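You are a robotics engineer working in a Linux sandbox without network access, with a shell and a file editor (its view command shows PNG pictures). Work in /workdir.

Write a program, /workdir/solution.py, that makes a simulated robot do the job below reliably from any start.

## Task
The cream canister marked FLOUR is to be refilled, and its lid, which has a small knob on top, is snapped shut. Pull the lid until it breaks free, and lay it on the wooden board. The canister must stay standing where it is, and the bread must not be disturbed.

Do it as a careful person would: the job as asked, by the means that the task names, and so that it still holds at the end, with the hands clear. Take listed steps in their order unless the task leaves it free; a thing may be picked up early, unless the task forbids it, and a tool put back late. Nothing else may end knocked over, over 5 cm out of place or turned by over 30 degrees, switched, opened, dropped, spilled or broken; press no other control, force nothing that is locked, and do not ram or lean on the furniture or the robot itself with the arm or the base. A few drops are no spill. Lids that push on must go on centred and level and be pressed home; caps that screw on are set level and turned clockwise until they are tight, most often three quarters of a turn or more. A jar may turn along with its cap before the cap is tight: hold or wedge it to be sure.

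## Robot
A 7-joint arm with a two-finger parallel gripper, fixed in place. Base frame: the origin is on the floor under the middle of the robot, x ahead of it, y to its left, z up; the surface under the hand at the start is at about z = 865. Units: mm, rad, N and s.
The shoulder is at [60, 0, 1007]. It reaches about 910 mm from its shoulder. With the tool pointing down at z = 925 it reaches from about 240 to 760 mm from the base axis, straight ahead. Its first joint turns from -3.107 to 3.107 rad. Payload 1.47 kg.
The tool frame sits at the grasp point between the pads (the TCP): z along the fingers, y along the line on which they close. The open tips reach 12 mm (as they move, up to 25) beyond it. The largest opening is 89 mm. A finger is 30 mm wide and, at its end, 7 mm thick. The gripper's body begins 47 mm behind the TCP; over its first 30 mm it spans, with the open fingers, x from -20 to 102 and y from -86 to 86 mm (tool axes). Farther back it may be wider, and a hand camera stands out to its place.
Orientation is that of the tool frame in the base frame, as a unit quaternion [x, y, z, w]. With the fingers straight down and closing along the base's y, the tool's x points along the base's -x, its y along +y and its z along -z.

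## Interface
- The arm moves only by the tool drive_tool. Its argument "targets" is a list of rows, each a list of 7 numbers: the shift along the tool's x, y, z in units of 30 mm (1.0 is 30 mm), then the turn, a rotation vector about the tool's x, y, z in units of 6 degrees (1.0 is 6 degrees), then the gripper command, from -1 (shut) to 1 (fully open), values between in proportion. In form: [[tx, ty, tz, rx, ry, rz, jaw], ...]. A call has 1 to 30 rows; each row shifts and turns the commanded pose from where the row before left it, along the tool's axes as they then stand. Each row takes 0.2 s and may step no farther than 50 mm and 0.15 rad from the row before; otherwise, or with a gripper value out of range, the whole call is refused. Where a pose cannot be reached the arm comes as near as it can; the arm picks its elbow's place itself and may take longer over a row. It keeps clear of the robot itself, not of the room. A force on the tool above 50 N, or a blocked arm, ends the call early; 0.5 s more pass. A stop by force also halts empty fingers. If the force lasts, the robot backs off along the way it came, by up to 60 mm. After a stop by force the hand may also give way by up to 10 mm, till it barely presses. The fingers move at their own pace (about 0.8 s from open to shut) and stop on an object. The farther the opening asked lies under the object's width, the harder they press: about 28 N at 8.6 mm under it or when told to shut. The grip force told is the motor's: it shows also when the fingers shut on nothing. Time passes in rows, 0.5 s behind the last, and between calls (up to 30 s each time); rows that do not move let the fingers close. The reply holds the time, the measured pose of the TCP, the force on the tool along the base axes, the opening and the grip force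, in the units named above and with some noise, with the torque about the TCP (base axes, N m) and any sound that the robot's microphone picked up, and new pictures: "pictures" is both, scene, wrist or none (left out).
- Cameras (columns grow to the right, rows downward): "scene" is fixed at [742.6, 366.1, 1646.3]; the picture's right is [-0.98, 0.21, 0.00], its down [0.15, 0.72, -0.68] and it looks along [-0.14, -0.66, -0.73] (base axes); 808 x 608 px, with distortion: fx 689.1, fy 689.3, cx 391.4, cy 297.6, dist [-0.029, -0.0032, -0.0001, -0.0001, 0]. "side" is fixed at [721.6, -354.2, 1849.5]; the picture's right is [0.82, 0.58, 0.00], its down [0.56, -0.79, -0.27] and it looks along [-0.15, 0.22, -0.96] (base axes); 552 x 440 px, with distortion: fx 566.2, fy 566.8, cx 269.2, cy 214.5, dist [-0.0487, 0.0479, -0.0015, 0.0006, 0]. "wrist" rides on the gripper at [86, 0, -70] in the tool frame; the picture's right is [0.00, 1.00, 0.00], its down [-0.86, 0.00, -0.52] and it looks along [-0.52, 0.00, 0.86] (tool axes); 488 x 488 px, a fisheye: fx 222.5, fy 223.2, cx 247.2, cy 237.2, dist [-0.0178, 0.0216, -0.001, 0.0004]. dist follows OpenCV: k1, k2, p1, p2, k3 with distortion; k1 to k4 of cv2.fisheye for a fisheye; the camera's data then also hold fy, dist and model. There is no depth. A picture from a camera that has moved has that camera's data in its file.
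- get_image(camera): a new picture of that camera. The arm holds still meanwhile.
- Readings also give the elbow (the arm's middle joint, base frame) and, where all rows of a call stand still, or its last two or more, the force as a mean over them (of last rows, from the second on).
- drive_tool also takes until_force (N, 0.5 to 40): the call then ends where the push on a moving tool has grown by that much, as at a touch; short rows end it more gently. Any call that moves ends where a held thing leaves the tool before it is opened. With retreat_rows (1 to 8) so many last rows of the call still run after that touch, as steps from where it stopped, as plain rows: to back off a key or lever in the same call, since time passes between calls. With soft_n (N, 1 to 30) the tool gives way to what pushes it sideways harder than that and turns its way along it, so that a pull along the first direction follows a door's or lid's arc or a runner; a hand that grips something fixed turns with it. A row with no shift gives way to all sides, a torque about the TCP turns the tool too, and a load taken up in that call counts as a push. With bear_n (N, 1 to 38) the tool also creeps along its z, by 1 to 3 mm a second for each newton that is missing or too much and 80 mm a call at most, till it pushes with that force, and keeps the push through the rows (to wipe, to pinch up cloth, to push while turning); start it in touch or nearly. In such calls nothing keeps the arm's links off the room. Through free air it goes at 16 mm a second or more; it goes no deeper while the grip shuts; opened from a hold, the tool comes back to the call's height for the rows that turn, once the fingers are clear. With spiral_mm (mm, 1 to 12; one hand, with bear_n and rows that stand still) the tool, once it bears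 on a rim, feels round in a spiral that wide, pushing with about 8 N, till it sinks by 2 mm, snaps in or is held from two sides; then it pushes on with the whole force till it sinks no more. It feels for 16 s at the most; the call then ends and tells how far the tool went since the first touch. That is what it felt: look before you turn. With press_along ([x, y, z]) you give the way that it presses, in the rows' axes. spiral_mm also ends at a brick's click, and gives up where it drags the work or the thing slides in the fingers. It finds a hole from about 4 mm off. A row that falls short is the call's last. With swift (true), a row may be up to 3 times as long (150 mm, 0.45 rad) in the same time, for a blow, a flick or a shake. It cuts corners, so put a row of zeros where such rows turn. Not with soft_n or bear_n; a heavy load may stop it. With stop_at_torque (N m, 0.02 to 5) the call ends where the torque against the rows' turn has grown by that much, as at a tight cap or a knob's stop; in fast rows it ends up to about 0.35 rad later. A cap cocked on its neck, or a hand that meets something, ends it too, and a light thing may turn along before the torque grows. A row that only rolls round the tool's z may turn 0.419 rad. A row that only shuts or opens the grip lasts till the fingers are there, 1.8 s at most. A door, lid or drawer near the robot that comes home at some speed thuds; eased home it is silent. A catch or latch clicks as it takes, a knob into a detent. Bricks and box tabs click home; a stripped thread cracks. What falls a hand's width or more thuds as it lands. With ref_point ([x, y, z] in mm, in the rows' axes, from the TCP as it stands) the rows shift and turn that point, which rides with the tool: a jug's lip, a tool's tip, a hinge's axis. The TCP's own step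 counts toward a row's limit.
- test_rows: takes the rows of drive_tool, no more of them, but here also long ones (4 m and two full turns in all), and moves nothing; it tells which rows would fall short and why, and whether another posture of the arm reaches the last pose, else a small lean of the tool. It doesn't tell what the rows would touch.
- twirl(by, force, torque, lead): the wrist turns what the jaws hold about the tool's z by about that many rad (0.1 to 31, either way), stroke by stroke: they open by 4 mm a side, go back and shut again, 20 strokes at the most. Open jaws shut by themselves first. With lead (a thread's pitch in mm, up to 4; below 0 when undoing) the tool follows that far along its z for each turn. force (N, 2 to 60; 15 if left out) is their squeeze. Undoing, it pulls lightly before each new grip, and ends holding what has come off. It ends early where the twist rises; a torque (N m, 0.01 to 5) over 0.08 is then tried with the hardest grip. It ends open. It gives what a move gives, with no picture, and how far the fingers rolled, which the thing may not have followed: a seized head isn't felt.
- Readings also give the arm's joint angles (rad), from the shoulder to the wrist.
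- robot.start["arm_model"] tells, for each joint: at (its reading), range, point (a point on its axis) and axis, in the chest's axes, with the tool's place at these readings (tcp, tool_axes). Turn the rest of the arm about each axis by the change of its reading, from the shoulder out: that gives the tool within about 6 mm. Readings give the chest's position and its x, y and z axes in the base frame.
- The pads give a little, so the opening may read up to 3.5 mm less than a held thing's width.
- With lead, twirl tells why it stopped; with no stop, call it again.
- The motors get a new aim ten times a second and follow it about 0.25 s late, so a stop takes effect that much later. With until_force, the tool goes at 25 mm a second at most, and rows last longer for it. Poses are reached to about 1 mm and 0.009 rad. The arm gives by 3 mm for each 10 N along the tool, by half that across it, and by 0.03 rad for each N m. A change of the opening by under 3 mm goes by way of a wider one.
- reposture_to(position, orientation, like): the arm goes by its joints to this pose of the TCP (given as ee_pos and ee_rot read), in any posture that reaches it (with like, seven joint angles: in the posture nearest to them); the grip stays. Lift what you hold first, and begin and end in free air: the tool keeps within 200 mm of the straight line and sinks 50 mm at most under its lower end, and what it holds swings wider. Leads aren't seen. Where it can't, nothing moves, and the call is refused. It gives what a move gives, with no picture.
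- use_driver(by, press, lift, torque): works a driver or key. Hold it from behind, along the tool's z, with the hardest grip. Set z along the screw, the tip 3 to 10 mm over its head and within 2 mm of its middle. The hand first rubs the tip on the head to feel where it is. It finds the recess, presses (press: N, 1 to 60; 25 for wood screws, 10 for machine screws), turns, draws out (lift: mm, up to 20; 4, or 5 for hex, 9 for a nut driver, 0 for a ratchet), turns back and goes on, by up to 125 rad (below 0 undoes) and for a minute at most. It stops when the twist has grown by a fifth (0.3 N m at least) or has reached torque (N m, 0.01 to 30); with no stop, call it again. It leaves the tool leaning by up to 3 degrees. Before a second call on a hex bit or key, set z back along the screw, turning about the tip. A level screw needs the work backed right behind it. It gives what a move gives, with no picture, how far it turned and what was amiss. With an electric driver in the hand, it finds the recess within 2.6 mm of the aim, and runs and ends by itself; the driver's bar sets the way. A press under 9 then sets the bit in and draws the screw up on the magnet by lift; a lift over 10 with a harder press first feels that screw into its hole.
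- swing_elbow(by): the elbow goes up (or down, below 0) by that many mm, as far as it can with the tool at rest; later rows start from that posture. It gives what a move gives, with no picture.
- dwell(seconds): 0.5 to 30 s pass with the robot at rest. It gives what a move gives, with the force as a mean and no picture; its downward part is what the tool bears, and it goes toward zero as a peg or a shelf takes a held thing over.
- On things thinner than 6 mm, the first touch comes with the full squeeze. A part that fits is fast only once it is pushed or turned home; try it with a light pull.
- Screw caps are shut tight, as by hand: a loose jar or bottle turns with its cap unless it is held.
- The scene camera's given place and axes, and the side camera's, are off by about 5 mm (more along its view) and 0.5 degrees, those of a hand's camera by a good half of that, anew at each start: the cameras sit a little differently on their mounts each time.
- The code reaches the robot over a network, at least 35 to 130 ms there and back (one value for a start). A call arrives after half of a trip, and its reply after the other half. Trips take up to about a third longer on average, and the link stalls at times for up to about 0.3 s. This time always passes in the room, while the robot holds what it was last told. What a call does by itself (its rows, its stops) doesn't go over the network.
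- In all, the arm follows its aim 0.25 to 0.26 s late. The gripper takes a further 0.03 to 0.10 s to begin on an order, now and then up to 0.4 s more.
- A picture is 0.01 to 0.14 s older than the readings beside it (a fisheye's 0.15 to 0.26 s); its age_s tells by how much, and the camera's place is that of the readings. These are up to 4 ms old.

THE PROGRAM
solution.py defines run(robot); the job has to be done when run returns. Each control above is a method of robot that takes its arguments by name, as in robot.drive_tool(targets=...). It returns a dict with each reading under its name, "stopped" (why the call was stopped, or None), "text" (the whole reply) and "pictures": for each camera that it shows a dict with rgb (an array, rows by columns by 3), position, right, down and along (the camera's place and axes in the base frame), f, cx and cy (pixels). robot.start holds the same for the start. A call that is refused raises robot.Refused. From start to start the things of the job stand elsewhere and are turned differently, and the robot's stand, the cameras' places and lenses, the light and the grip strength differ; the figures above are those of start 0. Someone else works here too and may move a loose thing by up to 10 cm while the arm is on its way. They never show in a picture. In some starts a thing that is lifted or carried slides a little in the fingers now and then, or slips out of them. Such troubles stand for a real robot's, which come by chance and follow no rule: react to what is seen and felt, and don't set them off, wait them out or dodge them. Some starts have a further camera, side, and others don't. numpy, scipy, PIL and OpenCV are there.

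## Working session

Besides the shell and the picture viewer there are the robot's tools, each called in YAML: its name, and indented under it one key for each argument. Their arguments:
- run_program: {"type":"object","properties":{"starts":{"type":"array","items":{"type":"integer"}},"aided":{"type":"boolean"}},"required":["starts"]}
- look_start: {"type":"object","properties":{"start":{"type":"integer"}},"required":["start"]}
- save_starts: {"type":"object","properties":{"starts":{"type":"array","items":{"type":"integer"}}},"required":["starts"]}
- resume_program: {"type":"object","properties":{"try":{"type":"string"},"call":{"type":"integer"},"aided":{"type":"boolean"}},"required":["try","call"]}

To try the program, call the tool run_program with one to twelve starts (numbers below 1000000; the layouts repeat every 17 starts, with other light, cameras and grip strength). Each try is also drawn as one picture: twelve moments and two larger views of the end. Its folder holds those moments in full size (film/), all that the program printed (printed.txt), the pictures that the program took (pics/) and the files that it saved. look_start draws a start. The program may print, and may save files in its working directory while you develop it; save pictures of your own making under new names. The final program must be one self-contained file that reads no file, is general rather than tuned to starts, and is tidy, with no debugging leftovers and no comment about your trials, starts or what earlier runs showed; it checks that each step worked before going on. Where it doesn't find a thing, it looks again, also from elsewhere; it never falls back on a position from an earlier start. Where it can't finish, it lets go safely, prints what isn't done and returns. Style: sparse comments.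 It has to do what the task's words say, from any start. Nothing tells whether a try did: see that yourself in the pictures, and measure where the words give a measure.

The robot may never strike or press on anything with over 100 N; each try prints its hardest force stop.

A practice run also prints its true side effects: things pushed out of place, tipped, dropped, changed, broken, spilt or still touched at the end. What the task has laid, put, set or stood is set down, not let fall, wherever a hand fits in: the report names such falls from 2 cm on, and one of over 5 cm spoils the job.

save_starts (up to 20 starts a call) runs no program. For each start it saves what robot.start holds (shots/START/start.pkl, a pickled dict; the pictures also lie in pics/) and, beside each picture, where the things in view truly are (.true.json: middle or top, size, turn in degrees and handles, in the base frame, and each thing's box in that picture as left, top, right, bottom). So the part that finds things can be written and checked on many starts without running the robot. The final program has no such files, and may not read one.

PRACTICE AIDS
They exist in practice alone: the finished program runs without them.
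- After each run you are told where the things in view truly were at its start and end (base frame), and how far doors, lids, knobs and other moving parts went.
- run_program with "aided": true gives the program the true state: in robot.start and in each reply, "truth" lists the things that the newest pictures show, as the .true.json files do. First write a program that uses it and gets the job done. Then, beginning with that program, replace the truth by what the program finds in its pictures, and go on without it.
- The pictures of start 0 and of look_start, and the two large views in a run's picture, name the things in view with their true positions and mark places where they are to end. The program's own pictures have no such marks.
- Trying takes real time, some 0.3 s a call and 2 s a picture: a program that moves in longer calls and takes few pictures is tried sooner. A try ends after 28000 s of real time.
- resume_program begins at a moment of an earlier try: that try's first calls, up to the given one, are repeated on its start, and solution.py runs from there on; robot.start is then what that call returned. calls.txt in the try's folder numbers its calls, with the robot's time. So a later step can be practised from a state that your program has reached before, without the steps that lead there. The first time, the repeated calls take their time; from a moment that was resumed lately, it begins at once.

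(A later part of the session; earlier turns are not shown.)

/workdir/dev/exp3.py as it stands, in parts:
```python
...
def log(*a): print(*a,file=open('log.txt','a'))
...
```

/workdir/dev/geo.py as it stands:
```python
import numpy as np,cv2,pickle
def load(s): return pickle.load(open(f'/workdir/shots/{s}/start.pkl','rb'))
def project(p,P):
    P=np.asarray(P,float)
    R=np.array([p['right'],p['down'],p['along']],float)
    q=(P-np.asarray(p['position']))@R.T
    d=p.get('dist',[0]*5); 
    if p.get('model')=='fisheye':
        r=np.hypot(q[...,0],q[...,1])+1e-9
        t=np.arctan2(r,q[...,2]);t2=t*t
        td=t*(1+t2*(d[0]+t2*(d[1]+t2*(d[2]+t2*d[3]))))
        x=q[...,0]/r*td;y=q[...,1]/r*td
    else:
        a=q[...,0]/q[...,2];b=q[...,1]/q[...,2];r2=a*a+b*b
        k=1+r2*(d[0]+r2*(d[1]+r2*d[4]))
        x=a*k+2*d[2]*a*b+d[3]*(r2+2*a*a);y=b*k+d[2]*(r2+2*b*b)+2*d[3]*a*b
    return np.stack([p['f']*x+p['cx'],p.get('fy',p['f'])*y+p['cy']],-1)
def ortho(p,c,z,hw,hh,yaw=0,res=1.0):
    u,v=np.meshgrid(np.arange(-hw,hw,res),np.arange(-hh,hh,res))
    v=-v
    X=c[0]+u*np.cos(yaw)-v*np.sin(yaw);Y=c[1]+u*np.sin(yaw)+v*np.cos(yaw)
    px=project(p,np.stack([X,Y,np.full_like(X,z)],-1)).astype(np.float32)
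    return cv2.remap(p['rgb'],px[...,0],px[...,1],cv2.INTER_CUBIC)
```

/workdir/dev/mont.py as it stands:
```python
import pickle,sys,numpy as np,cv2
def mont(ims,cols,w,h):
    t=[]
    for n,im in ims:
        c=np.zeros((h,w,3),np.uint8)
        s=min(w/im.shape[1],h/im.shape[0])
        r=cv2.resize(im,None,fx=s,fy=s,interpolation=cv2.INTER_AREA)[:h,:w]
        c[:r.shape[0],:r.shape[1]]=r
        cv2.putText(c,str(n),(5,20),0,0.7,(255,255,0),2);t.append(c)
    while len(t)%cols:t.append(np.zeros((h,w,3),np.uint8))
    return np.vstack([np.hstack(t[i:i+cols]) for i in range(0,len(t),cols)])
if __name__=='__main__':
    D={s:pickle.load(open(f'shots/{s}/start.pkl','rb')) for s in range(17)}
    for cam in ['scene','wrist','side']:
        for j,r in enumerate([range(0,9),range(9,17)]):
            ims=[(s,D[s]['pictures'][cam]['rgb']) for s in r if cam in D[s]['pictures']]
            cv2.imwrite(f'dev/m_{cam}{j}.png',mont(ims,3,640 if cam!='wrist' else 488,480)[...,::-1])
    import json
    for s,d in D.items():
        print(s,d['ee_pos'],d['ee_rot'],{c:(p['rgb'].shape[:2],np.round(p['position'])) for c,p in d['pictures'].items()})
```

```bash
cd /workdir/runs; for s in 18 22; do tail -7 008_start$s/log.txt | sed "s/'mean force'/mf/; s/('board'.*('lid'/lid/; s/, ('bread.*//; s/, ('slice.*//" | cut -c1-220; echo; done
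```

```text
t 11.7 cmd [ 626.5 -335.4 1032.8] err [-0.   0.2  8.2] [-0.  -0.2  0.1] F [0.3, 0.1, 0.6] T [0.02, -0.01, 0.02] gap 30.8 0.0 stopped in row 14: the force on the tool changed by as much as was asked; the commanded pose no
t 13.5 cmd [ 626.5 -335.2 1041.5] err [-0.3 -0.2 -0.2] [-0.  -0.2  0.1] F [-0.6, -0.3, 1.1] T [0.0, 0.0, -0.01] gap 21.0 28.1 None {mf: [0.03, -0.58, 0.16]}
t 15.9 cmd [ 626.5 -335.2 1047.5] err [ 0.5 -0.4 -0.5] [-0.1 -0.2 -0.1] F [0.4, -0.3, -1.1] T [-0.04, 0.02, -0.01] gap 21.0 27.5 None {mf: [-0.57, -0.08, -0.84], 'heard': 'pop'}
t 17.9 cmd [ 626.5 -335.2 1071.5] err [0.3 0.3 0.2] [-0.  -0.2  0.1] F [0.5, 0.9, 0.1] T [0.0, -0.01, 0.01] gap 21.0 27.4 None {mf: [0.17, -0.2, -0.54]}
held [('canister', [631.0, -338.0, 932.0], 0), lid, [632.0, -338.0, 1038.0], 0)
t 22.5 cmd [ 694.8   60.5 1068.8] err [ -20.8 -126.2    1.3] [-6.9 -0.1  8.5] F [1.0, 1.7, 0.3] T [-0.12, -0.02, -0.09] gap 0.1 22.2 stopped in row 20: the held thing left the tool; the commanded pose is now the measured
carry [('canister', [631.0, -338.0, 932.0], 0), lid, [697.0, -141.0, 887.0], 0)

t 12.1 cmd [ 496.9 -338.8 1032.8] err [-0.2 -0.4  8.4] [ 0.  -0.2 -0.1] F [-0.4, 0.5, 0.2] T [0.01, 0.01, -0.01] gap 31.2 0.0 stopped in row 13: the force on the tool changed by as much as was asked; the commanded pose n
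t 14.1 cmd [ 496.7 -339.2 1041.7] err [ 0.4 -0.1 -0.1] [ 0.  -0.2 -0.1] F [0.3, 0.1, -0.6] T [-0.02, 0.04, -0.04] gap 21.0 27.8 None {mf: [0.05, 0.11, 0.25], 'heard': 'pop'}
t 16.4 cmd [ 496.7 -339.2 1047.7] err [ 0.5  0.7 -0.7] [-0.1 -0.2 -0.1] F [-0.3, -1.5, -0.2] T [-0.07, 0.0, -0.02] gap 21.0 27.7 None {mf: [0.39, -0.93, -0.7]}
t 18.4 cmd [ 496.7 -339.2 1071.7] err [1.4 0.4 0.4] [ 0.  -0.2 -0.1] F [0.0, -0.2, -0.8] T [0.04, -0.01, 0.0] gap 21.0 28.0 None {mf: [0.15, 0.16, -0.71]}
held [('canister', [501.0, -342.0, 932.0], 0), lid, [502.0, -342.0, 1038.0], 0)
t 24.6 cmd [ 694.8   22.6 1068.8] err [ 0.1 -0.3 -0.4] [-0.2 -0.1  0.1] F [-0.3, -0.3, -0.6] T [0.02, 0.01, 0.04] gap 21.0 28.2 None {}
carry [('canister', [501.0, -342.0, 932.0], 0), lid, [700.0, 22.0, 1034.0], 0)
```

```bash
cd /workdir/dev; python3 -c "
import cv2,pickle,numpy as np;from mont import mont
ims=[]
for s,n in [(17,'over'),(23,'board'),(18,'carry'),(24,'h1')]:
    S=pickle.load(open(f'../runs/006_start{s}/shots.pkl','rb'))
    im=S[n]['pictures']['wrist']['rgb']
    L=np.log(cv2.GaussianBlur(im.astype(np.float32),(0,0),0.8)+4)
    a=L[...,0]-L[...,1];b=L[...,1]-L[...,2]
    m=np.zeros(a.shape,bool);m[150:350,120:380]=1
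    a-=np.median(a[m]);b-=np.median(b[m])
    g=lambda x:cv2.cvtColor(np.clip(100+x*500,0,255).astype(np.uint8),cv2.COLOR_GRAY2RGB)
    ims+=[(f'{s} {n}',im[:380]),('a',g(a)[:380]),('b',g(b)[:380]),('b-a',g(b-a)[:380])]
cv2.imwrite('o.png',mont(ims,4,488,380)[...,::-1])
"
```

```text
(no output)
```

View /workdir/dev/o.png

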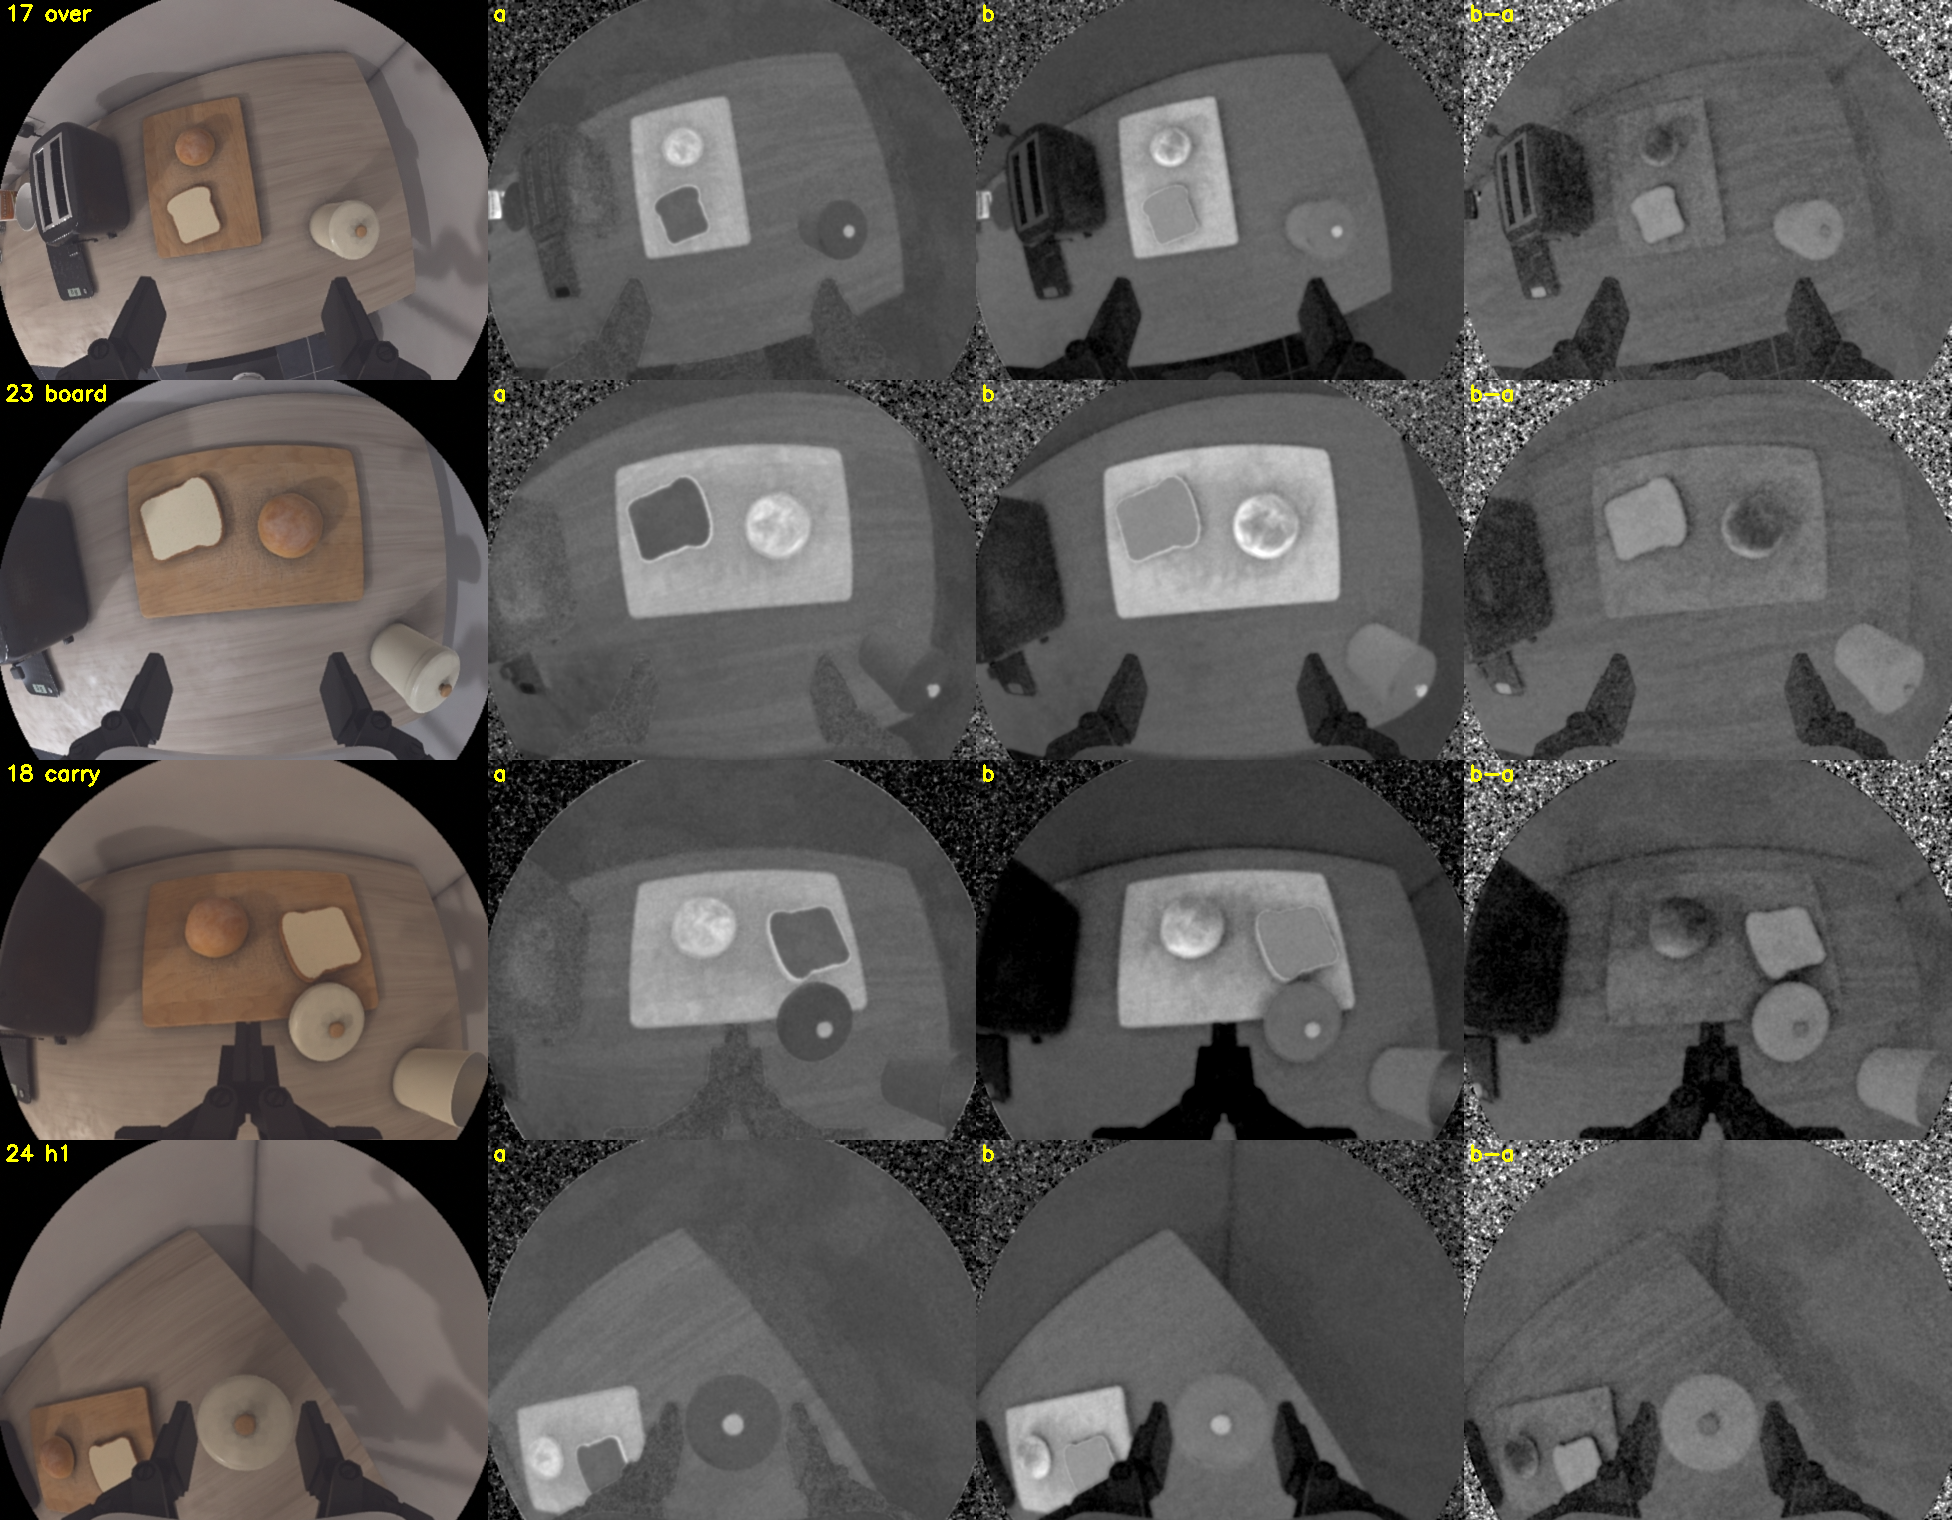

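```bash
cd /workdir/dev; cat > hand.py <<'E'
from geo import *;from mont import mont
from scipy.spatial.transform import Rotation as Rot
import itertools
def box(x,y,z): return np.array(list(itertools.product(x,y,z)),float)
def draw(im,p,d,B,k,o,col):
    R=Rot.from_quat(d['ee_rot']).as_matrix();W=B@R.T+d['ee_pos']
    for i in range(8):
        for j in range(i):
            if bin(i^j).count('1')==1:
                q=project(p,np.linspace(W[i],W[j],8));cv2.polylines(im,[((q-o+.5)*k-.5).round().astype(np.int32)],False,col,1)
def parts(gap,tip):
    g=gap/2
    return [box([-15,15],[s*g,s*(g+7)],[tip-35,tip]) for s in(-1,1)]+[box([-20,20],[-60,60],[-77,-47]),box([-37,37],[-64,64],[-150,-77]),box([-70,-37],[-22,22],[-115,-70]),box([74,108],[-16,16],[-100,-60])]
ims=[]
S=pickle.load(open('../runs/006_start17/shots.pkl','rb'))
d=S['over'];p=d['pictures']['wrist'];o=np.array([40,255]);k=2.4
im=cv2.resize(np.clip(p['rgb'][255:405,40:450]*1.7,0,255).astype(np.uint8),None,fx=k,fy=k,interpolation=cv2.INTER_CUBIC)
for B in parts(d['finger_gap'],12)[:3]:draw(im,p,d,B,k,o,(0,255,0))
top=im
for d in [load(0),load(11),load(12)]:
    p=d['pictures']['scene'];c=project(p,np.array(d['ee_pos'])+[0,0,70]).astype(int);o=np.maximum(c-90,0);k=1.8
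    im=cv2.resize(np.clip(p['rgb'][o[1]:o[1]+180,o[0]:o[0]+180]*1.6,0,255).astype(np.uint8),None,fx=k,fy=k,interpolation=cv2.INTER_CUBIC)
    for B,col in zip(parts(88.8,12),[(0,255,0)]*2+[(255,0,0),(0,0,255),(255,255,0),(0,255,255)]):draw(im,p,d,B,k,o,col)
    ims.append(('',im))
cv2.imwrite('o.png',np.vstack([top,mont(ims,3,328,328)])[...,::-1])
E
python3 hand.py
```

```text
(no output)
```

View /workdir/dev/o.png

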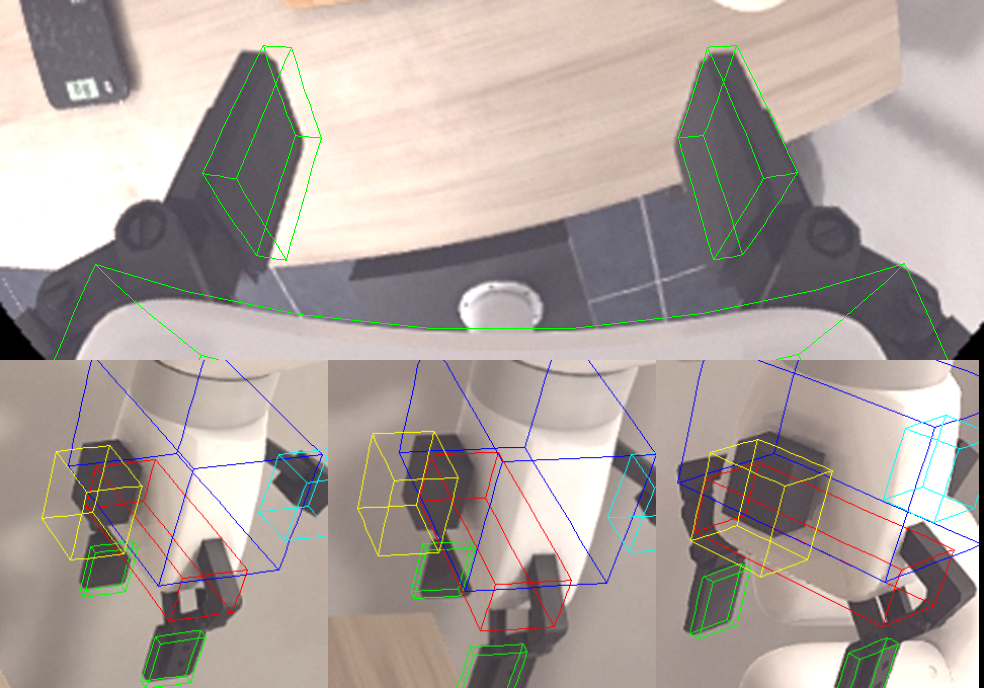

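```bash
cd /workdir; cat > dev/part1.py <<'E'
"""Pull the lid off the flour canister and lay it on a free part of the wooden board.

Everything is found with the wrist camera. Lengths are in mm, angles in rad.
"""
from dataclasses import dataclass
from itertools import product

import cv2
import numpy as np
from scipy import ndimage
from scipy.optimize import least_squares
from scipy.sparse import coo_matrix
from scipy.sparse.csgraph import dijkstra
from scipy.spatial.transform import Rotation

UP = np.array([0.0, 0.0, 1.0])
COUNTER_Z = 865.0
BOARD_Z = COUNTER_Z + 22
SLICE_Z = BOARD_Z + 13
ROLL_Z = BOARD_Z + 54
CANISTER_Z = COUNTER_Z + 135
CLUTTER_Z = COUNTER_Z + 200
BOARD_HALF = np.array([180.0, 125.0])
LID_RADIUS, CANISTER_RADIUS, ROLL_RADIUS = 56.0, 53.0, 44.0
DOME_HEIGHT, KNOB_HEIGHT, LID_OVERLAP = 27.5, 39.0, 14.0

# Round things, as (radius, height above their foot).
LID_SHAPE = [(56, 1), (56, 16), (53, 21), (46, 24)]
KNOB_SHAPE = [(8.5, 35), (10.5, 39), (8.5, 42.5)]
ROLL_SHAPE = [(41, 6), (44, 18), (41, 30), (32, 43), (16, 52)]
CANISTER_SHAPE = [(52, 3), (53, 135)]

CELL = 2.5
GRID_ORIGIN = np.array([250.0, -750.0])
GRID = GRID_ORIGIN + CELL * np.stack(np.mgrid[:340, :520], axis=-1)


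# ---------------------------------------------------------------- geometry

def at_height(xy, z):
    xy = np.asarray(xy, float)[..., :2]
    return np.concatenate([xy, np.broadcast_to(z, xy.shape[:-1])[..., None]], axis=-1)


def compass(angle):
    return np.stack([np.cos(angle), np.sin(angle)], axis=-1)


def circle(count):
    return compass(np.arange(count) * 2 * np.pi / count)


def turn_matrix(rotvec):
    return Rotation.from_rotvec(rotvec).as_matrix()


def revolve(shape):
    return np.vstack([at_height(radius * circle(96), z) for radius, z in shape])


def block(*ranges, spacing=16):
    axes = [np.linspace(a, b, int(np.ceil(abs(b - a) / spacing)) + 1) for a, b in ranges]
    return np.array(list(product(*axes)))


def fingertip(gap):
    """How far the fingers reach beyond the TCP at this opening."""
    return 25 - 13 * (max(gap, 0) / 89) ** 2.2


def gripper_blocks(gap):
    half, tip = gap / 2, fingertip(gap)
    blocks = [block((-20, 26), (-62, 62), (-77, -47))]
    for side in ([1, 1, 1], [1, -1, 1]):
        blocks += [block((-15, 15), (half, half + 10), (tip - 40, tip)) * side,
                   block((-17, 17), (half - 4, half + 27), (tip - 62, tip - 32)) * side,
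                   block((-14, 14), (half - 14, half + 42), (-75, tip - 55)) * side]
    return blocks


def lookup(grid, xy):
    index = np.rint((np.asarray(xy)[..., :2] - GRID_ORIGIN) / CELL).astype(int)
    index = np.clip(index, 0, np.array(grid.shape) - 1)
    return grid[index[..., 0], index[..., 1]]


def distance_to(mask):
    if not mask.any():
        return np.full(mask.shape, 1e4)
    return (ndimage.distance_transform_edt(~mask) - 0.5) * CELL


def distance_from(xy):
    return np.linalg.norm(GRID - xy[:2], axis=-1)


@dataclass
class Lid:
    foot: np.ndarray
    lean: np.ndarray

    @property
    def axes(self):
        return turn_matrix([*self.lean, 0])

    @property
    def knob(self):
        return self.foot + KNOB_HEIGHT * self.axes[:, 2]


@dataclass
class Board:
    centre: np.ndarray
    yaw: float

    def inset(self, xy):
        """Distance inside the nearest edge; negative off the board."""
        local = (np.asarray(xy)[..., :2] - self.centre) @ turn_matrix(self.yaw * UP)[:2, :2]
        return (BOARD_HALF - abs(local)).min(axis=-1)


# ---------------------------------------------------------------- seeing

class View:
    """A wrist picture as log colour ratios, which shadows hardly change."""

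    def __init__(self, reply, mount=(0, 0, 0)):
        self.camera = camera = reply["pictures"]["wrist"]
        self.tcp = np.array(reply["ee_pos"], float)
        self.tool = Rotation.from_quat(reply["ee_rot"]).as_matrix()
        self.gap = reply["finger_gap"]
        self.eye = np.array(camera["position"], float) + self.tool @ mount
        self.axes = np.array([camera["right"], camera["down"], camera["along"]], float)
        rgb = cv2.GaussianBlur(np.asarray(camera["rgb"], np.float32), (0, 0), 0.8)
        red, green, blue = np.log(rgb + 4).transpose(2, 0, 1)
        self.light = rgb.mean(axis=2)
        self.yellow = green - blue
        self.warm = red - blue
        self.cream = 3 * green - 2 * red - blue
        rows, cols = np.indices(self.light.shape)
        off_axis = np.hypot(cols - camera["cx"], rows - camera["cy"]) / camera["f"]
        self.clear = (off_axis < 1.09).astype(np.float32)
        for points in gripper_blocks(self.gap) + [block((0, 37), (-64, 64), (-110, -77))]:
            self.hide(points @ self.tool.T + self.tcp)

    def project(self, points):
        x, y, z = np.moveaxis((points - self.eye) @ self.axes.T, -1, 0)
        camera, radius = self.camera, np.hypot(x, y) + 1e-9
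        angle = np.arctan2(radius, z)
        scale = angle * np.polyval([*camera["dist"][3::-1], 1], angle ** 2) / radius
        return np.stack([camera["f"] * x * scale + camera["cx"],
                         camera["fy"] * y * scale + camera["cy"]], axis=-1)

    def hide(self, points):
        hull = cv2.convexHull(np.rint(self.project(points)).astype(np.int32))
        cv2.fillConvexPoly(self.clear, hull, 0)
        cv2.polylines(self.clear, [hull], True, 0, 5)

    def sample(self, image, points):
        return read_pixels(image, self.project(points))

    def sees(self, points):
        return self.sample(self.clear, points) > 0.99

    def slide(self, point, z):
        """The point at height z on the line of sight through the given one."""
        return self.eye + (point - self.eye) * (z - self.eye[2]) / (point[2] - self.eye[2])

    def pixels_per_mm(self, point):
        return self.camera["f"] / np.linalg.norm(point - self.eye)

    def silhouette(self, points, count=64):
        """Indices of the outline points of a convex body, and their normals in the picture."""
        normals = circle(count)
        return np.argmax(self.project(points) @ normals.T, axis=0), normals

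    def edge_normals(self, points, along, outward):
        pixels = self.project(points)
        normals = (self.project(points + along) - pixels)[:, ::-1] * [1, -1]
        normals *= np.sign(np.sum(normals * (self.project(points + outward) - pixels), 1))[:, None]
        return normals / (np.linalg.norm(normals, axis=1, keepdims=True) + 1e-9)


def read_pixels(image, pixels):
    flat = pixels.reshape(-1, 2)
    return ndimage.map_coordinates(image, flat.T[::-1], order=1).reshape(pixels.shape[:-1])


class Edges:
    """The steepest outward fall of an image near each of some expected outline points."""

    def __init__(self, view, image, points, normals, span, least):
        steps = np.arange(-np.ceil(span) - 2, np.ceil(span) + 2.1, 0.25)
        pixels = view.project(points)
        lines = pixels[:, None] + steps[:, None] * normals[:, None]
        values, clear = read_pixels(image, lines), read_pixels(view.clear, lines) > 0.99
        fall = (values[:, :-12] - values[:, 12:]) * (clear[:, :-12] & clear[:, 12:])
        fall = ndimage.gaussian_filter1d(fall, 2, axis=1)
        self.view, self.normals = view, normals
        self.pixels = pixels + steps[6:-6][fall.argmax(axis=1), None] * normals
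        self.visible = clear[:, abs(steps) <= 2].all(axis=1)
        self.found = self.visible & (fall.max(axis=1) > least)

    def misfit(self, points):
        return np.sum((self.view.project(points) - self.pixels) * self.normals, 1) * self.found

    def support(self, points, tolerance=1.3):
        hits = self.found & (abs(self.misfit(points)) < tolerance)
        return hits.sum() / max(self.visible.sum(), 0.5 * len(hits))


def robust_fit(misfit, guess, span):
    return least_squares(misfit, guess, loss="cauchy", f_scale=max(0.5, span / 5),
                         x_scale="jac", max_nfev=25).x


def find_mount(reply):
    """Offset of the wrist camera in tool axes, from the outlines of the open fingers."""
    view = View(reply)
    view.clear[:] = 1
    half, tip = view.gap / 2, fingertip(view.gap)
    lines = [((-12, half, tip), (12, half, tip), (0, -1, 1)),
             ((-15, half, tip - 25), (-15, half, tip - 3), (-1, -1, 0)),
             ((15, half + 2, tip), (15, half + 5, tip), (1, 0, 1)),
             ((15, half + 7, tip - 12), (15, half + 7, tip - 3), (1, 1, 0))]
    points, normals = [], []
    for line, side in product(lines, ([1, 1, 1], [1, -1, 1])):
        first, last, outward = (np.array(line) * side) @ view.tool.T
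        points.append(np.linspace(first, last, 8) + view.tcp)
        normals.append(view.edge_normals(points[-1], (last - first) / 10, outward))
    points, normals = np.vstack(points), np.vstack(normals)
    darkness, mount = -view.light / np.median(view.light), np.zeros(3)
    for span in (16, 8, 3, 3):
        edges = Edges(view, darkness, points - view.tool @ mount, normals, span, 0.1)
        mount = robust_fit(lambda m: np.r_[edges.misfit(points - view.tool @ m), m / 10],
                           mount, span)
    return mount if edges.support(points - view.tool @ mount) > 0.75 else None


def knob_candidates(view, z=960):
    """Points on the lines of sight of small brown spots that have cream all round them."""
    plane = at_height(GRID, z)
    seen = view.sees(plane)
    cream = ndimage.gaussian_filter(view.sample(view.cream, plane), 1.2)
    rings = [[np.roll(cream, tuple(shift), (0, 1))
              for shift in np.rint(radius / CELL * circle(12)).astype(int)] for radius in (17, 26)]
    score = (np.sort(rings, axis=1)[:, 1].max(axis=0) - cream) * ndimage.minimum_filter(seen, 7)
    score[view.sample(view.warm, plane) < np.median(view.warm[view.clear > 0]) - 0.1] = 0
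    peaks = np.argwhere((score == ndimage.maximum_filter(score, 15)) & (score > 0.1))
    return [plane[tuple(p)] for p in sorted(peaks, key=lambda p: -score[tuple(p)])[:4]]


def fit_lid(view, lid, spans, stiffness):
    """Fit the outlines of rim and knob; stiffness holds the lean near its first value."""
    body, knob = revolve(LID_SHAPE), revolve(KNOB_SHAPE)
    pose = np.r_[lid.foot, lid.lean]

    def posed(points, pose):
        return points @ turn_matrix([*pose[3:], 0]).T + pose[:3]

    def outline(points, count, span, least):
        index, normals = view.silhouette(posed(points, pose), count)
        image = view.cream if points is body else -view.cream
        return points[index], Edges(view, image, posed(points[index], pose), normals, span, least)

    for span in np.array(spans) * view.pixels_per_mm(lid.foot):
        rim, rim_edges = outline(body, 72, span, 0.04)
        head, head_edges = outline(knob, 24, min(span, 5), 0.08)
        pose = robust_fit(lambda p: np.r_[rim_edges.misfit(posed(rim, p)),
                                          head_edges.misfit(posed(head, p)),
                                          np.tile(stiffness * (p[3:] - lid.lean), 8)], pose, span)
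    support = rim_edges.support(posed(rim, pose)) * head_edges.support(posed(head, pose), 2)
    return Lid(pose[:3], pose[3:]), support


def find_lid(view, least, stiffness):
    fits = []
    for point, z in product(knob_candidates(view), COUNTER_Z + np.array([10, 65, 120])):
        guess = Lid(view.slide(point, z + KNOB_HEIGHT) - KNOB_HEIGHT * UP, np.zeros(2))
        lid, support = fit_lid(view, guess, (16, 10, 5, 3), stiffness)
        if support > least and COUNTER_Z - 30 < lid.foot[2] < CANISTER_Z + 40:
            fits.append((support, lid))
    return max(fits, key=lambda fit: fit[0])[1] if fits else None


def board_edges(view, board, span):
    """The board's outline in its own axes, and the edges found near it."""
    axes = turn_matrix(board.yaw * UP)
    origin = at_height(board.centre, 0)
    points, normals = [], []
    for outward in at_height(np.rint(circle(4)), 0):
        along = np.cross(UP, outward)
        middle = outward * at_height(BOARD_HALF, 0)
        length = abs(along[:2]) @ BOARD_HALF - 15
        side_shows = (view.eye - origin - axes @ middle) @ axes @ outward > 0
        z = COUNTER_Z + 3 if side_shows else BOARD_Z - 3
        points.append(middle + z * UP + np.outer(np.arange(-length, length, 10), along))
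        normals.append(view.edge_normals(points[-1] @ axes.T + origin, axes @ along, axes @ outward))
    points = np.vstack(points)
    return points, Edges(view, view.warm, points @ axes.T + origin, np.vstack(normals), span, 0.1)


def fit_board(view, board, spans):
    def posed(pose):
        return points @ turn_matrix(pose[2] * UP).T + at_height(pose, 0)

    for span in np.array(spans) * view.pixels_per_mm(at_height(board.centre, BOARD_Z)):
        points, edges = board_edges(view, board, span)
        start = np.r_[board.centre, board.yaw]
        pose = robust_fit(lambda p: np.r_[edges.misfit(posed(p)), (p - start) / 10], start, span)
        board = Board(pose[:2], pose[2])
    return board, edges.support(posed(pose), 2)


def find_board(view):
    plane = at_height(GRID, BOARD_Z)[::2, ::2]
    seen, warm = view.sees(plane), view.sample(view.warm, plane)
    wood = np.clip((warm - np.median(warm[seen]) - 0.2) / 0.1, -1, 1) * seen
    patch = 2 * CELL * np.stack(np.mgrid[-50:51, -50:51], axis=-1)
    best, board = -np.inf, None
    for yaw in np.radians(np.arange(0, 180, 4)):
        inset = Board(np.zeros(2), yaw).inset(patch)
        kernel = (np.sign(inset) * (abs(inset) < 25)).astype(np.float32)
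        score = cv2.filter2D(wood.astype(np.float32), -1, kernel)
        if score.max() > best:
            best = score.max()
            board = Board(plane[np.unravel_index(score.argmax(), score.shape)][:2], yaw)
    board, support = fit_board(view, board, (20, 8, 4))
    return board if support > 0.6 else None


def outline_contrast(view, image, shape, feet):
    """For each foot position, how well a fall of the image traces a round thing's outline."""
    body = np.vstack([at_height(radius * circle(32), z) for radius, z in shape])
    normals = circle(32)
    pixels = view.project(feet[:, None] + body).astype(np.float32)
    index = np.argmax(pixels @ normals.T.astype(np.float32), axis=1)
    outline = np.take_along_axis(pixels, index[..., None], axis=1)
    inner, outer = outline - 2.5 * normals, outline + 2.5 * normals
    seen = (read_pixels(view.clear, inner) > 0.99) & (read_pixels(view.clear, outer) > 0.99)
    fall = np.clip((read_pixels(image, inner) - read_pixels(image, outer)) / 0.08, -1, 1)
    return (fall * seen).sum(axis=1) / np.maximum(seen.sum(axis=1), 20)


def find_round(view, image, shape, feet):
    """Position of an upright round thing that stands near one of the given feet."""
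    contrast = outline_contrast(view, image, shape, feet)
    if contrast.max() < 0.5:
        return None
    foot, body = feet[contrast.argmax()], revolve(shape)
    for span in (4, 3):
        index, normals = view.silhouette(body + foot)
        outline = body[index] + foot
        edges = Edges(view, image, outline, normals, span, 0.03)
        shift = robust_fit(lambda s: edges.misfit(outline + at_height(s, 0)), np.zeros(2), 8)
        foot = foot + at_height(shift, 0)
    return foot[:2]


def find_roll(view, board):
    places = GRID[::2, ::2][board.inset(GRID[::2, ::2]) > 0]
    return find_round(view, view.warm, ROLL_SHAPE, at_height(places, BOARD_Z))


def find_slice(view, board):
    """The grid cells that the slice of bread covers, crust included."""
    plane = at_height(GRID, SLICE_Z)
    inset, seen, cream = board.inset(GRID), view.sees(plane), view.sample(view.cream, plane)
    wood, crumb = np.percentile(cream[seen & (inset > 5)], [50, 96])
    if crumb - wood < 0.12:
        return None
    pale = ndimage.binary_opening(seen & (inset > -50) & (cream > 0.35 * wood + 0.65 * crumb),
                                  iterations=2)
    labels, count = ndimage.label(pale)
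    areas = ndimage.sum(inset > 0, labels, np.arange(1, count + 1)) * CELL ** 2
    if not count or areas.max() < 3000:
        return None
    return distance_to(ndimage.binary_fill_holes(labels == areas.argmax() + 1)) < 4


def bare_counter(view):
    """The grid cells that are seen, and not covered by something dark such as the toaster."""
    plane = at_height(GRID, COUNTER_Z)
    seen = view.sees(plane)
    light, yellow = view.sample(view.light, plane), view.sample(view.yellow, plane)
    near = seen & (distance_from(view.eye) < 400)
    dark = (light < 0.7 * np.median(light[near])) & (yellow < np.median(yellow[near]) - 0.06)
    dark = ndimage.binary_closing(ndimage.binary_opening(dark & seen, iterations=2), iterations=12)
    return seen & ~dark
E
cd dev; cat > t1.py <<'E'
from part1 import *
import pickle,time
from geo import load
np.set_printoptions(precision=1,suppress=True,linewidth=200)
M=[find_mount(load(s)) for s in range(37)]
print([i for i,m in enumerate(M) if m is None]);A=np.array([m for m in M if m is not None]);print(A.mean(0),A.std(0))
for s in [17,18,19,20,22,23,24,25]:
    S=pickle.load(open(f'../runs/006_start{s}/shots.pkl','rb'));T=S['h3']['T']
    m=find_mount(S['over']);print(s,'mount',M[s],m,find_mount(S['board']))
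    foot=np.array(T['lid']['centre'])-[0,0,22]
    o=''
    for n in ['over','h1','h2','h3']:
        t=time.time();v=View(S[n],m);l=find_lid(v,0.3,3 if n=='over' else 0.3)
        o+=f" {n} "+(f"{l.knob-foot-[0,0,39]}{np.degrees(l.lean)} {fit_lid(v,l,[3],.3)[1]:.2f}" if l else 'None')
    print(o,round(time.time()-t,1));o=''
    for n in ['over','board']:
        t=time.time();v=View(S[n],m);b=find_board(v);r=find_roll(v,b);sl=find_slice(v,b)
        o+=f" {n} b{b.centre-T['board']['top'][:2]} {(np.degrees(b.yaw)-T['board']['yaw']+90)%180-90:.1f} {fit_board(v,b,[3])[1]:.2f} r{r-T['bread roll']['centre'][:2] if r is not None else None} s{GRID[sl].mean(0)-T['slice of bread']['centre'][:2]} {sl.sum()*6.25}"
    print(o,round(time.time()-t,1))
E
python3 t1.py
```

```text
[3, 14, 21, 22]
[-1.3  0.2  2.6] [1.9 1.7 2.6]
17 mount [-1.4  2.   4.7] [-2.2  2.8  4.3] [-2.2  2.8  4.2]
 over [ 3.5 -1.9 -3.9][-0.3  1.1] 0.74 h1 [ 0.1 -0.2 -7.2][0.  0.8] 0.97 h2 [ 0.2  0.  -5.6][0.4 0.3] 1.00 h3 [-0.1  0.2 -4.8][-0.3  0.5] 0.72 1.0
 over b[-0.8 -0.4] 0.4 1.00 r[-3.8  0.8] s[ 0.2 -1. ] 10987.5 board b[-0.1 -0.2] -0.3 1.00 r[-2.8 -0.1] s[1.2 0.1] 11162.5 0.5
18 mount [-2.2  0.2  4.7] [-3.8  0.3  4.4] [-4.  -0.2  4.5]
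 over [11.1 -0.1 -1.7][-0.8 -0.9] 0.72 h1 [ 1.  -0.5 -6.1][-0.  -0.6] 1.00 h2 [ 0.9 -0.1 -5.3][-0.5 -0. ] 0.96 h3 [ 0.6 -0.7 -5. ][-0.1 -0.5] 0.78 0.7
 over b[7.1 5.4] 1.7 1.00 r[4.4 7.5] s[8.4 6.6] 11250.0 board b[ 1.  -1.1] 0.1 1.00 r[ 0.  -0.4] s[0.1 0.8] 11143.75 0.4
19 mount [-0.8 -0.9  1.5] [ 0.2 -0.2  1.6] [ 0.1 -0.1  1.5]
 over [ 2.   1.5 -6.4][ 1.6 -0.6] 1.00 h1 [ 0.4  0.3 -4.4][ 0.1 -0.6] 0.98 h2 [ 0.5  0.2 -5.1][0.5 0.2] 0.98 h3 [ 0.9 -0.6 -0.6][1.4 2.2] 0.64 0.8
 over b[2.  3.3] -0.3 1.00 r[1.4 4.7] s[1.7 2.3] 10625.0 board b[-0.4  4. ] -0.4 0.98 r[-2.3  4.1] s[-1.8  0.1] 10887.5 0.6
20 mount [-0.2  2.9  2.3] [-0.9  2.   2.3] [-0.7  2.3  2.2]
 over [ 7.6 -2.5 -4.1][-0.   1.1] 0.71 h1 [ 0.  -1.4 -5.9][ 0.4 -0.1] 1.00 h2 [ 0.2 -0.  -5.3][-0.3 -0.4] 0.98 h3 [ 1.1 -0.2  0.5][1.6 3.3] 0.58 0.7
 over b[5.9 2.4] 0.7 1.00 r[3.9 3.4] s[6.6 3.6] 10843.75 board b[0.7 0.4] -0.6 1.00 r[1.4 0.3] s[-0.4  1.3] 10956.25 0.6
22 mount None [-1.3  1.2  3.5] [-1.5  1.   4. ]
 over [2.1 2.7 2.1][1.3 0.6] 0.63 h1 [ 1.   0.5 -5.7][-1.   0.2] 0.98 h2 [ 0.5 -0.3 -5.1][0. 0.] 0.98 h3 [ 0.6 -0.3 -4.8][-0.1 -0.1] 0.81 1.0
 over b[ 2.  -2.2] 0.2 1.00 r[ 1.5 -1.9] s[ 1.1 -1.6] 10987.5 board b[ 1.3 -1.2] 0.3 1.00 r[ 1.7 -0.9] s[ 0.3 -0.5] 11231.25 0.8
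23 mount [ 1.3  1.6 -2.5] [ 0.8  0.1 -2.7] [ 1.   0.3 -2.7]
 over [ 4.6 -0.2 -3. ][-0.3  0.7] 0.74 h1 [ 0.5 -0.9 -5.3][-0.  -0.5] 1.00 h2 [ 0.9 -0.6 -4.8][0.3 0.2] 0.97 h3 [ 1.1 -0.7  0.2][2.  2.1] 0.64 1.3
 over b[ 4.2 -0.1] 0.1 1.00 r[3.  2.4] s[ 3.8 -0.7] 11037.5 board b[0.7 0.3] -0.1 1.00 r[-0.5  2. ] s[ 0.2 -0.5] 11143.75 0.6
24 mount [-4.1  1.   1.8] [-3.2 -0.1  2.2] [-2.7 -0.1  2.1]
 over [ 5.6 -2.7 -3.7][ 1.1 -0.9] 0.71 h1 [ 1.1 -1.2 -6.1][-0.5 -0.8] 0.91 h2 [ 0.9  0.  -4.8][ 0.1 -0.3] 0.95 h3 [ 1.1 -0.5 -1. ][1.6 2.1] 0.58 0.6
 over b[ 4.2 -0. ] 0.8 1.00 r[ 2.7 -0.9] s[5.  0.3] 11125.0 board b[0.8 2.1] 0.0 1.00 r[-0.5  0.8] s[1.  3.1] 11062.5 0.6
25 mount [-0.3 -0.2 -0.2] [-0.2 -1.7 -0.6] [-0.6 -1.1 -0.5]
 over [-0.1  0.3 -6.8][-1.   0.3] 0.67 h1 [ 1.6  0.4 -5. ][ 0.  -0.3] 0.98 h2 [ 0.9 -0.3 -6.3][0.4 0.2] 0.96 h3 [ 1.  -0.6 -1.7][0.4 1.3] 0.67 0.6
 over b[2.2 0.7] -0.5 1.00 r[-1.4  0.4] s[2.4 2. ] 11018.75 board b[1.1 0.1] -0.6 1.00 r[-3.2  0.3] s[1.1 1.7] 11012.5 0.6
```

```bash
cd /workdir/dev; sed -i 's/half, tip = view.gap \/ 2, fingertip(view.gap)$/half, tip = view.gap \/ 2 + 0.8, fingertip(view.gap) - 1.5  # the corners are rounded/; s/^LID_SHAPE = .*/LID_SHAPE = [(55, 1), (55, 16), (52, 21), (45, 24)]/' part1.py; python3 t1.py | grep -v "over b" | cut -c1-200; cat > t2.py <<'E'
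from part1 import *
import pickle
from mont import mont
ims=[]
for s in [17,19,24]:
    S=pickle.load(open(f'../runs/006_start{s}/shots.pkl','rb'));T=S['h3']['T']
    m=find_mount(S['over']);v=View(S['board'],m);b=find_board(v);r=find_roll(v,b);sl=find_slice(v,b)
    c=v.project(at_height(b.centre,BOARD_Z)).astype(int);o=np.maximum(c-130,0);k=2
    im=cv2.resize(np.clip(v.camera['rgb'][o[1]:o[1]+260,o[0]:o[0]+260]*1.5,0,255).astype(np.uint8),None,fx=k,fy=k,interpolation=cv2.INTER_CUBIC)
    def dots(P,col):
        for q in (v.project(P)-o+.5)*k-.5: cv2.circle(im,tuple(np.rint(q).astype(int)),0,col,-1)
    P=revolve(ROLL_SHAPE)+at_height(r,BOARD_Z);dots(P[v.silhouette(P)[0]],(0,255,0))
    dots(at_height(GRID[sl&~ndimage.binary_erosion(sl)],SLICE_Z),(0,0,255))
    ims.append((s,im))
for s in [17,19,24]:
    S=pickle.load(open(f'../runs/006_start{s}/shots.pkl','rb'));m=find_mount(S['over'])
    V=[View(S[n],m) for n in['over','board','h1']];free=np.any([bare_counter(v) for v in V],0)
    im=np.stack([V[0].sample(V[0].camera['rgb'][...,i],at_height(GRID,865)) for i in range(3)],-1)
    im[~free,2]=200
    t=S['end']['T'].get('toaster');print(t)
    if t:
        c=(np.array(t['centre'][:2])-GRID_ORIGIN)/CELL;h=np.array(t['size'][1::-1])/2/CELL
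        cv2.rectangle(im,tuple((c-h).astype(int)[::-1]),tuple((c+h).astype(int)[::-1]),(0,255,0),1)
    ims.append((s,im))
cv2.imwrite('o.png',mont(ims,3,520,520)[:860,:,::-1])
E
python3 t2.py
```

```text
[3, 14, 21, 22]
[ 0.2  0.2 -0.5] [1.9 1.7 2.6]
17 mount [0.1 2.  1.5] [-0.8  2.8  1.2] [-0.7  2.9  1. ]
 over [5.  1.4 6.1][-0.3  1.3] 0.74 h1 [-0.3 -0.2  2.1][-0.4  0.4] 0.96 h2 [-0.2  0.5  0.8][0.1 0.2] 1.00 h3 [-0.5  0.4  2.9][0.4 1.1] 0.61 1.0
18 mount [-0.9  0.1  1.7] [-2.5  0.2  1.4] [-2.8 -0.3  1.5]
 over [11.1  3.   8.1][-0.8 -0.8] 0.72 h1 [ 0.8 -0.3  1.4][ 0.5 -0.1] 1.00 h2 [0.3 0.2 1.1][-0.3 -0.1] 0.95 h3 [ 0.3 -0.6  3.2][1.1 1. ] 0.61 0.8
19 mount [ 0.8 -1.  -1.8] [ 1.8 -0.2 -1.6] [ 1.6 -0.1 -1.7]
 over [2.4 2.3 3.8][ 1.4 -0.7] 1.00 h1 [-0.1  0.3  3.9][ 0.4 -0.4] 0.96 h2 [-0.2  0.2  1.8][0.7 0.1] 0.97 h3 [ 0.1 -0.3  3.1][1.1 0.8] 0.64 0.8
20 mount [ 1.3  2.9 -0.9] [ 0.6  2.1 -1. ] [ 0.8  2.3 -0.9]
 over [9.5 0.7 6.5][-0.2  1.1] 0.71 h1 [-0.5 -1.1  2.1][0.3 0.1] 1.00 h2 [-0.3  0.1  1.3][-0.4 -0.1] 0.97 h3 [0.3 0.1 4.9][0.7 2.6] 0.56 1.4
22 mount None [0.  1.1 0.5] [-0.   1.   0.9]
 over [3.3 4.1 8.4][0.6 0.4] 0.65 h1 [0.5 0.6 1.8][-0.5  0.2] 0.98 h2 [0.1 0.1 1.3][-0.  -0.1] 0.98 h3 [0.1 0.2 1.6][-0.3 -0. ] 0.58 1.9
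23 mount [ 2.6  1.6 -5.5] [ 2.2  0.2 -5.8] [ 2.4  0.3 -5.9]
 over [6.2 3.7 7.4][-0.3  0.5] 0.74 h1 [ 0.2 -0.7  2.6][ 0.1 -0. ] 1.00 h2 [ 0.4 -0.1  2.2][0.3 0.4] 0.81 h3 [ 0.4 -0.2  4.1][0.8 1.2] 0.64 0.7
24 mount [-2.7  1.1 -1.2] [-1.8 -0.  -0.9] [-1.3  0.  -1.1]
 over [7.3 0.7 5.9][ 0.6 -0.4] 0.72 h1 [ 0.6 -1.1  1.8][ 0.  -0.5] 0.93 h2 [0.4 0.4 1.9][-0.3  0.2] 0.81 h3 [ 0.3 -0.1  2.8][0.9 0.8] 0.58 0.6
25 mount [ 1.1 -0.3 -3.4] [ 1.2 -1.7 -3.7] [ 0.8 -1.2 -3.6]
 over [0.5 5.1 3.3][-1.1  0.1] 0.67 h1 [1.2 0.9 2.8][-0.2 -0. ] 0.98 h2 [0.2 0.2 0.4][0.1 0. ] 0.97 h3 [ 0.3 -0.1  2.6][-0.3  0.2] 0.67 0.6
{'name': 'toaster', 'centre': [832.0, 200.0, 960.0], 'size': [170.0, 270.0, 190.0], 'yaw': -90.0, 'tilt': 0, 'foot_top_z': [865.0, 1055.0]}
{'name': 'toaster', 'centre': [782.0, 300.0, 960.0], 'size': [170.0, 270.0, 190.0], 'yaw': -90.0, 'tilt': 0, 'foot_top_z': [865.0, 1055.0]}
{'name': 'toaster', 'centre': [782.0, 300.0, 960.0], 'size': [170.0, 270.0, 190.0], 'yaw': -90.0, 'tilt': 0, 'foot_top_z': [865.0, 1055.0]}
```

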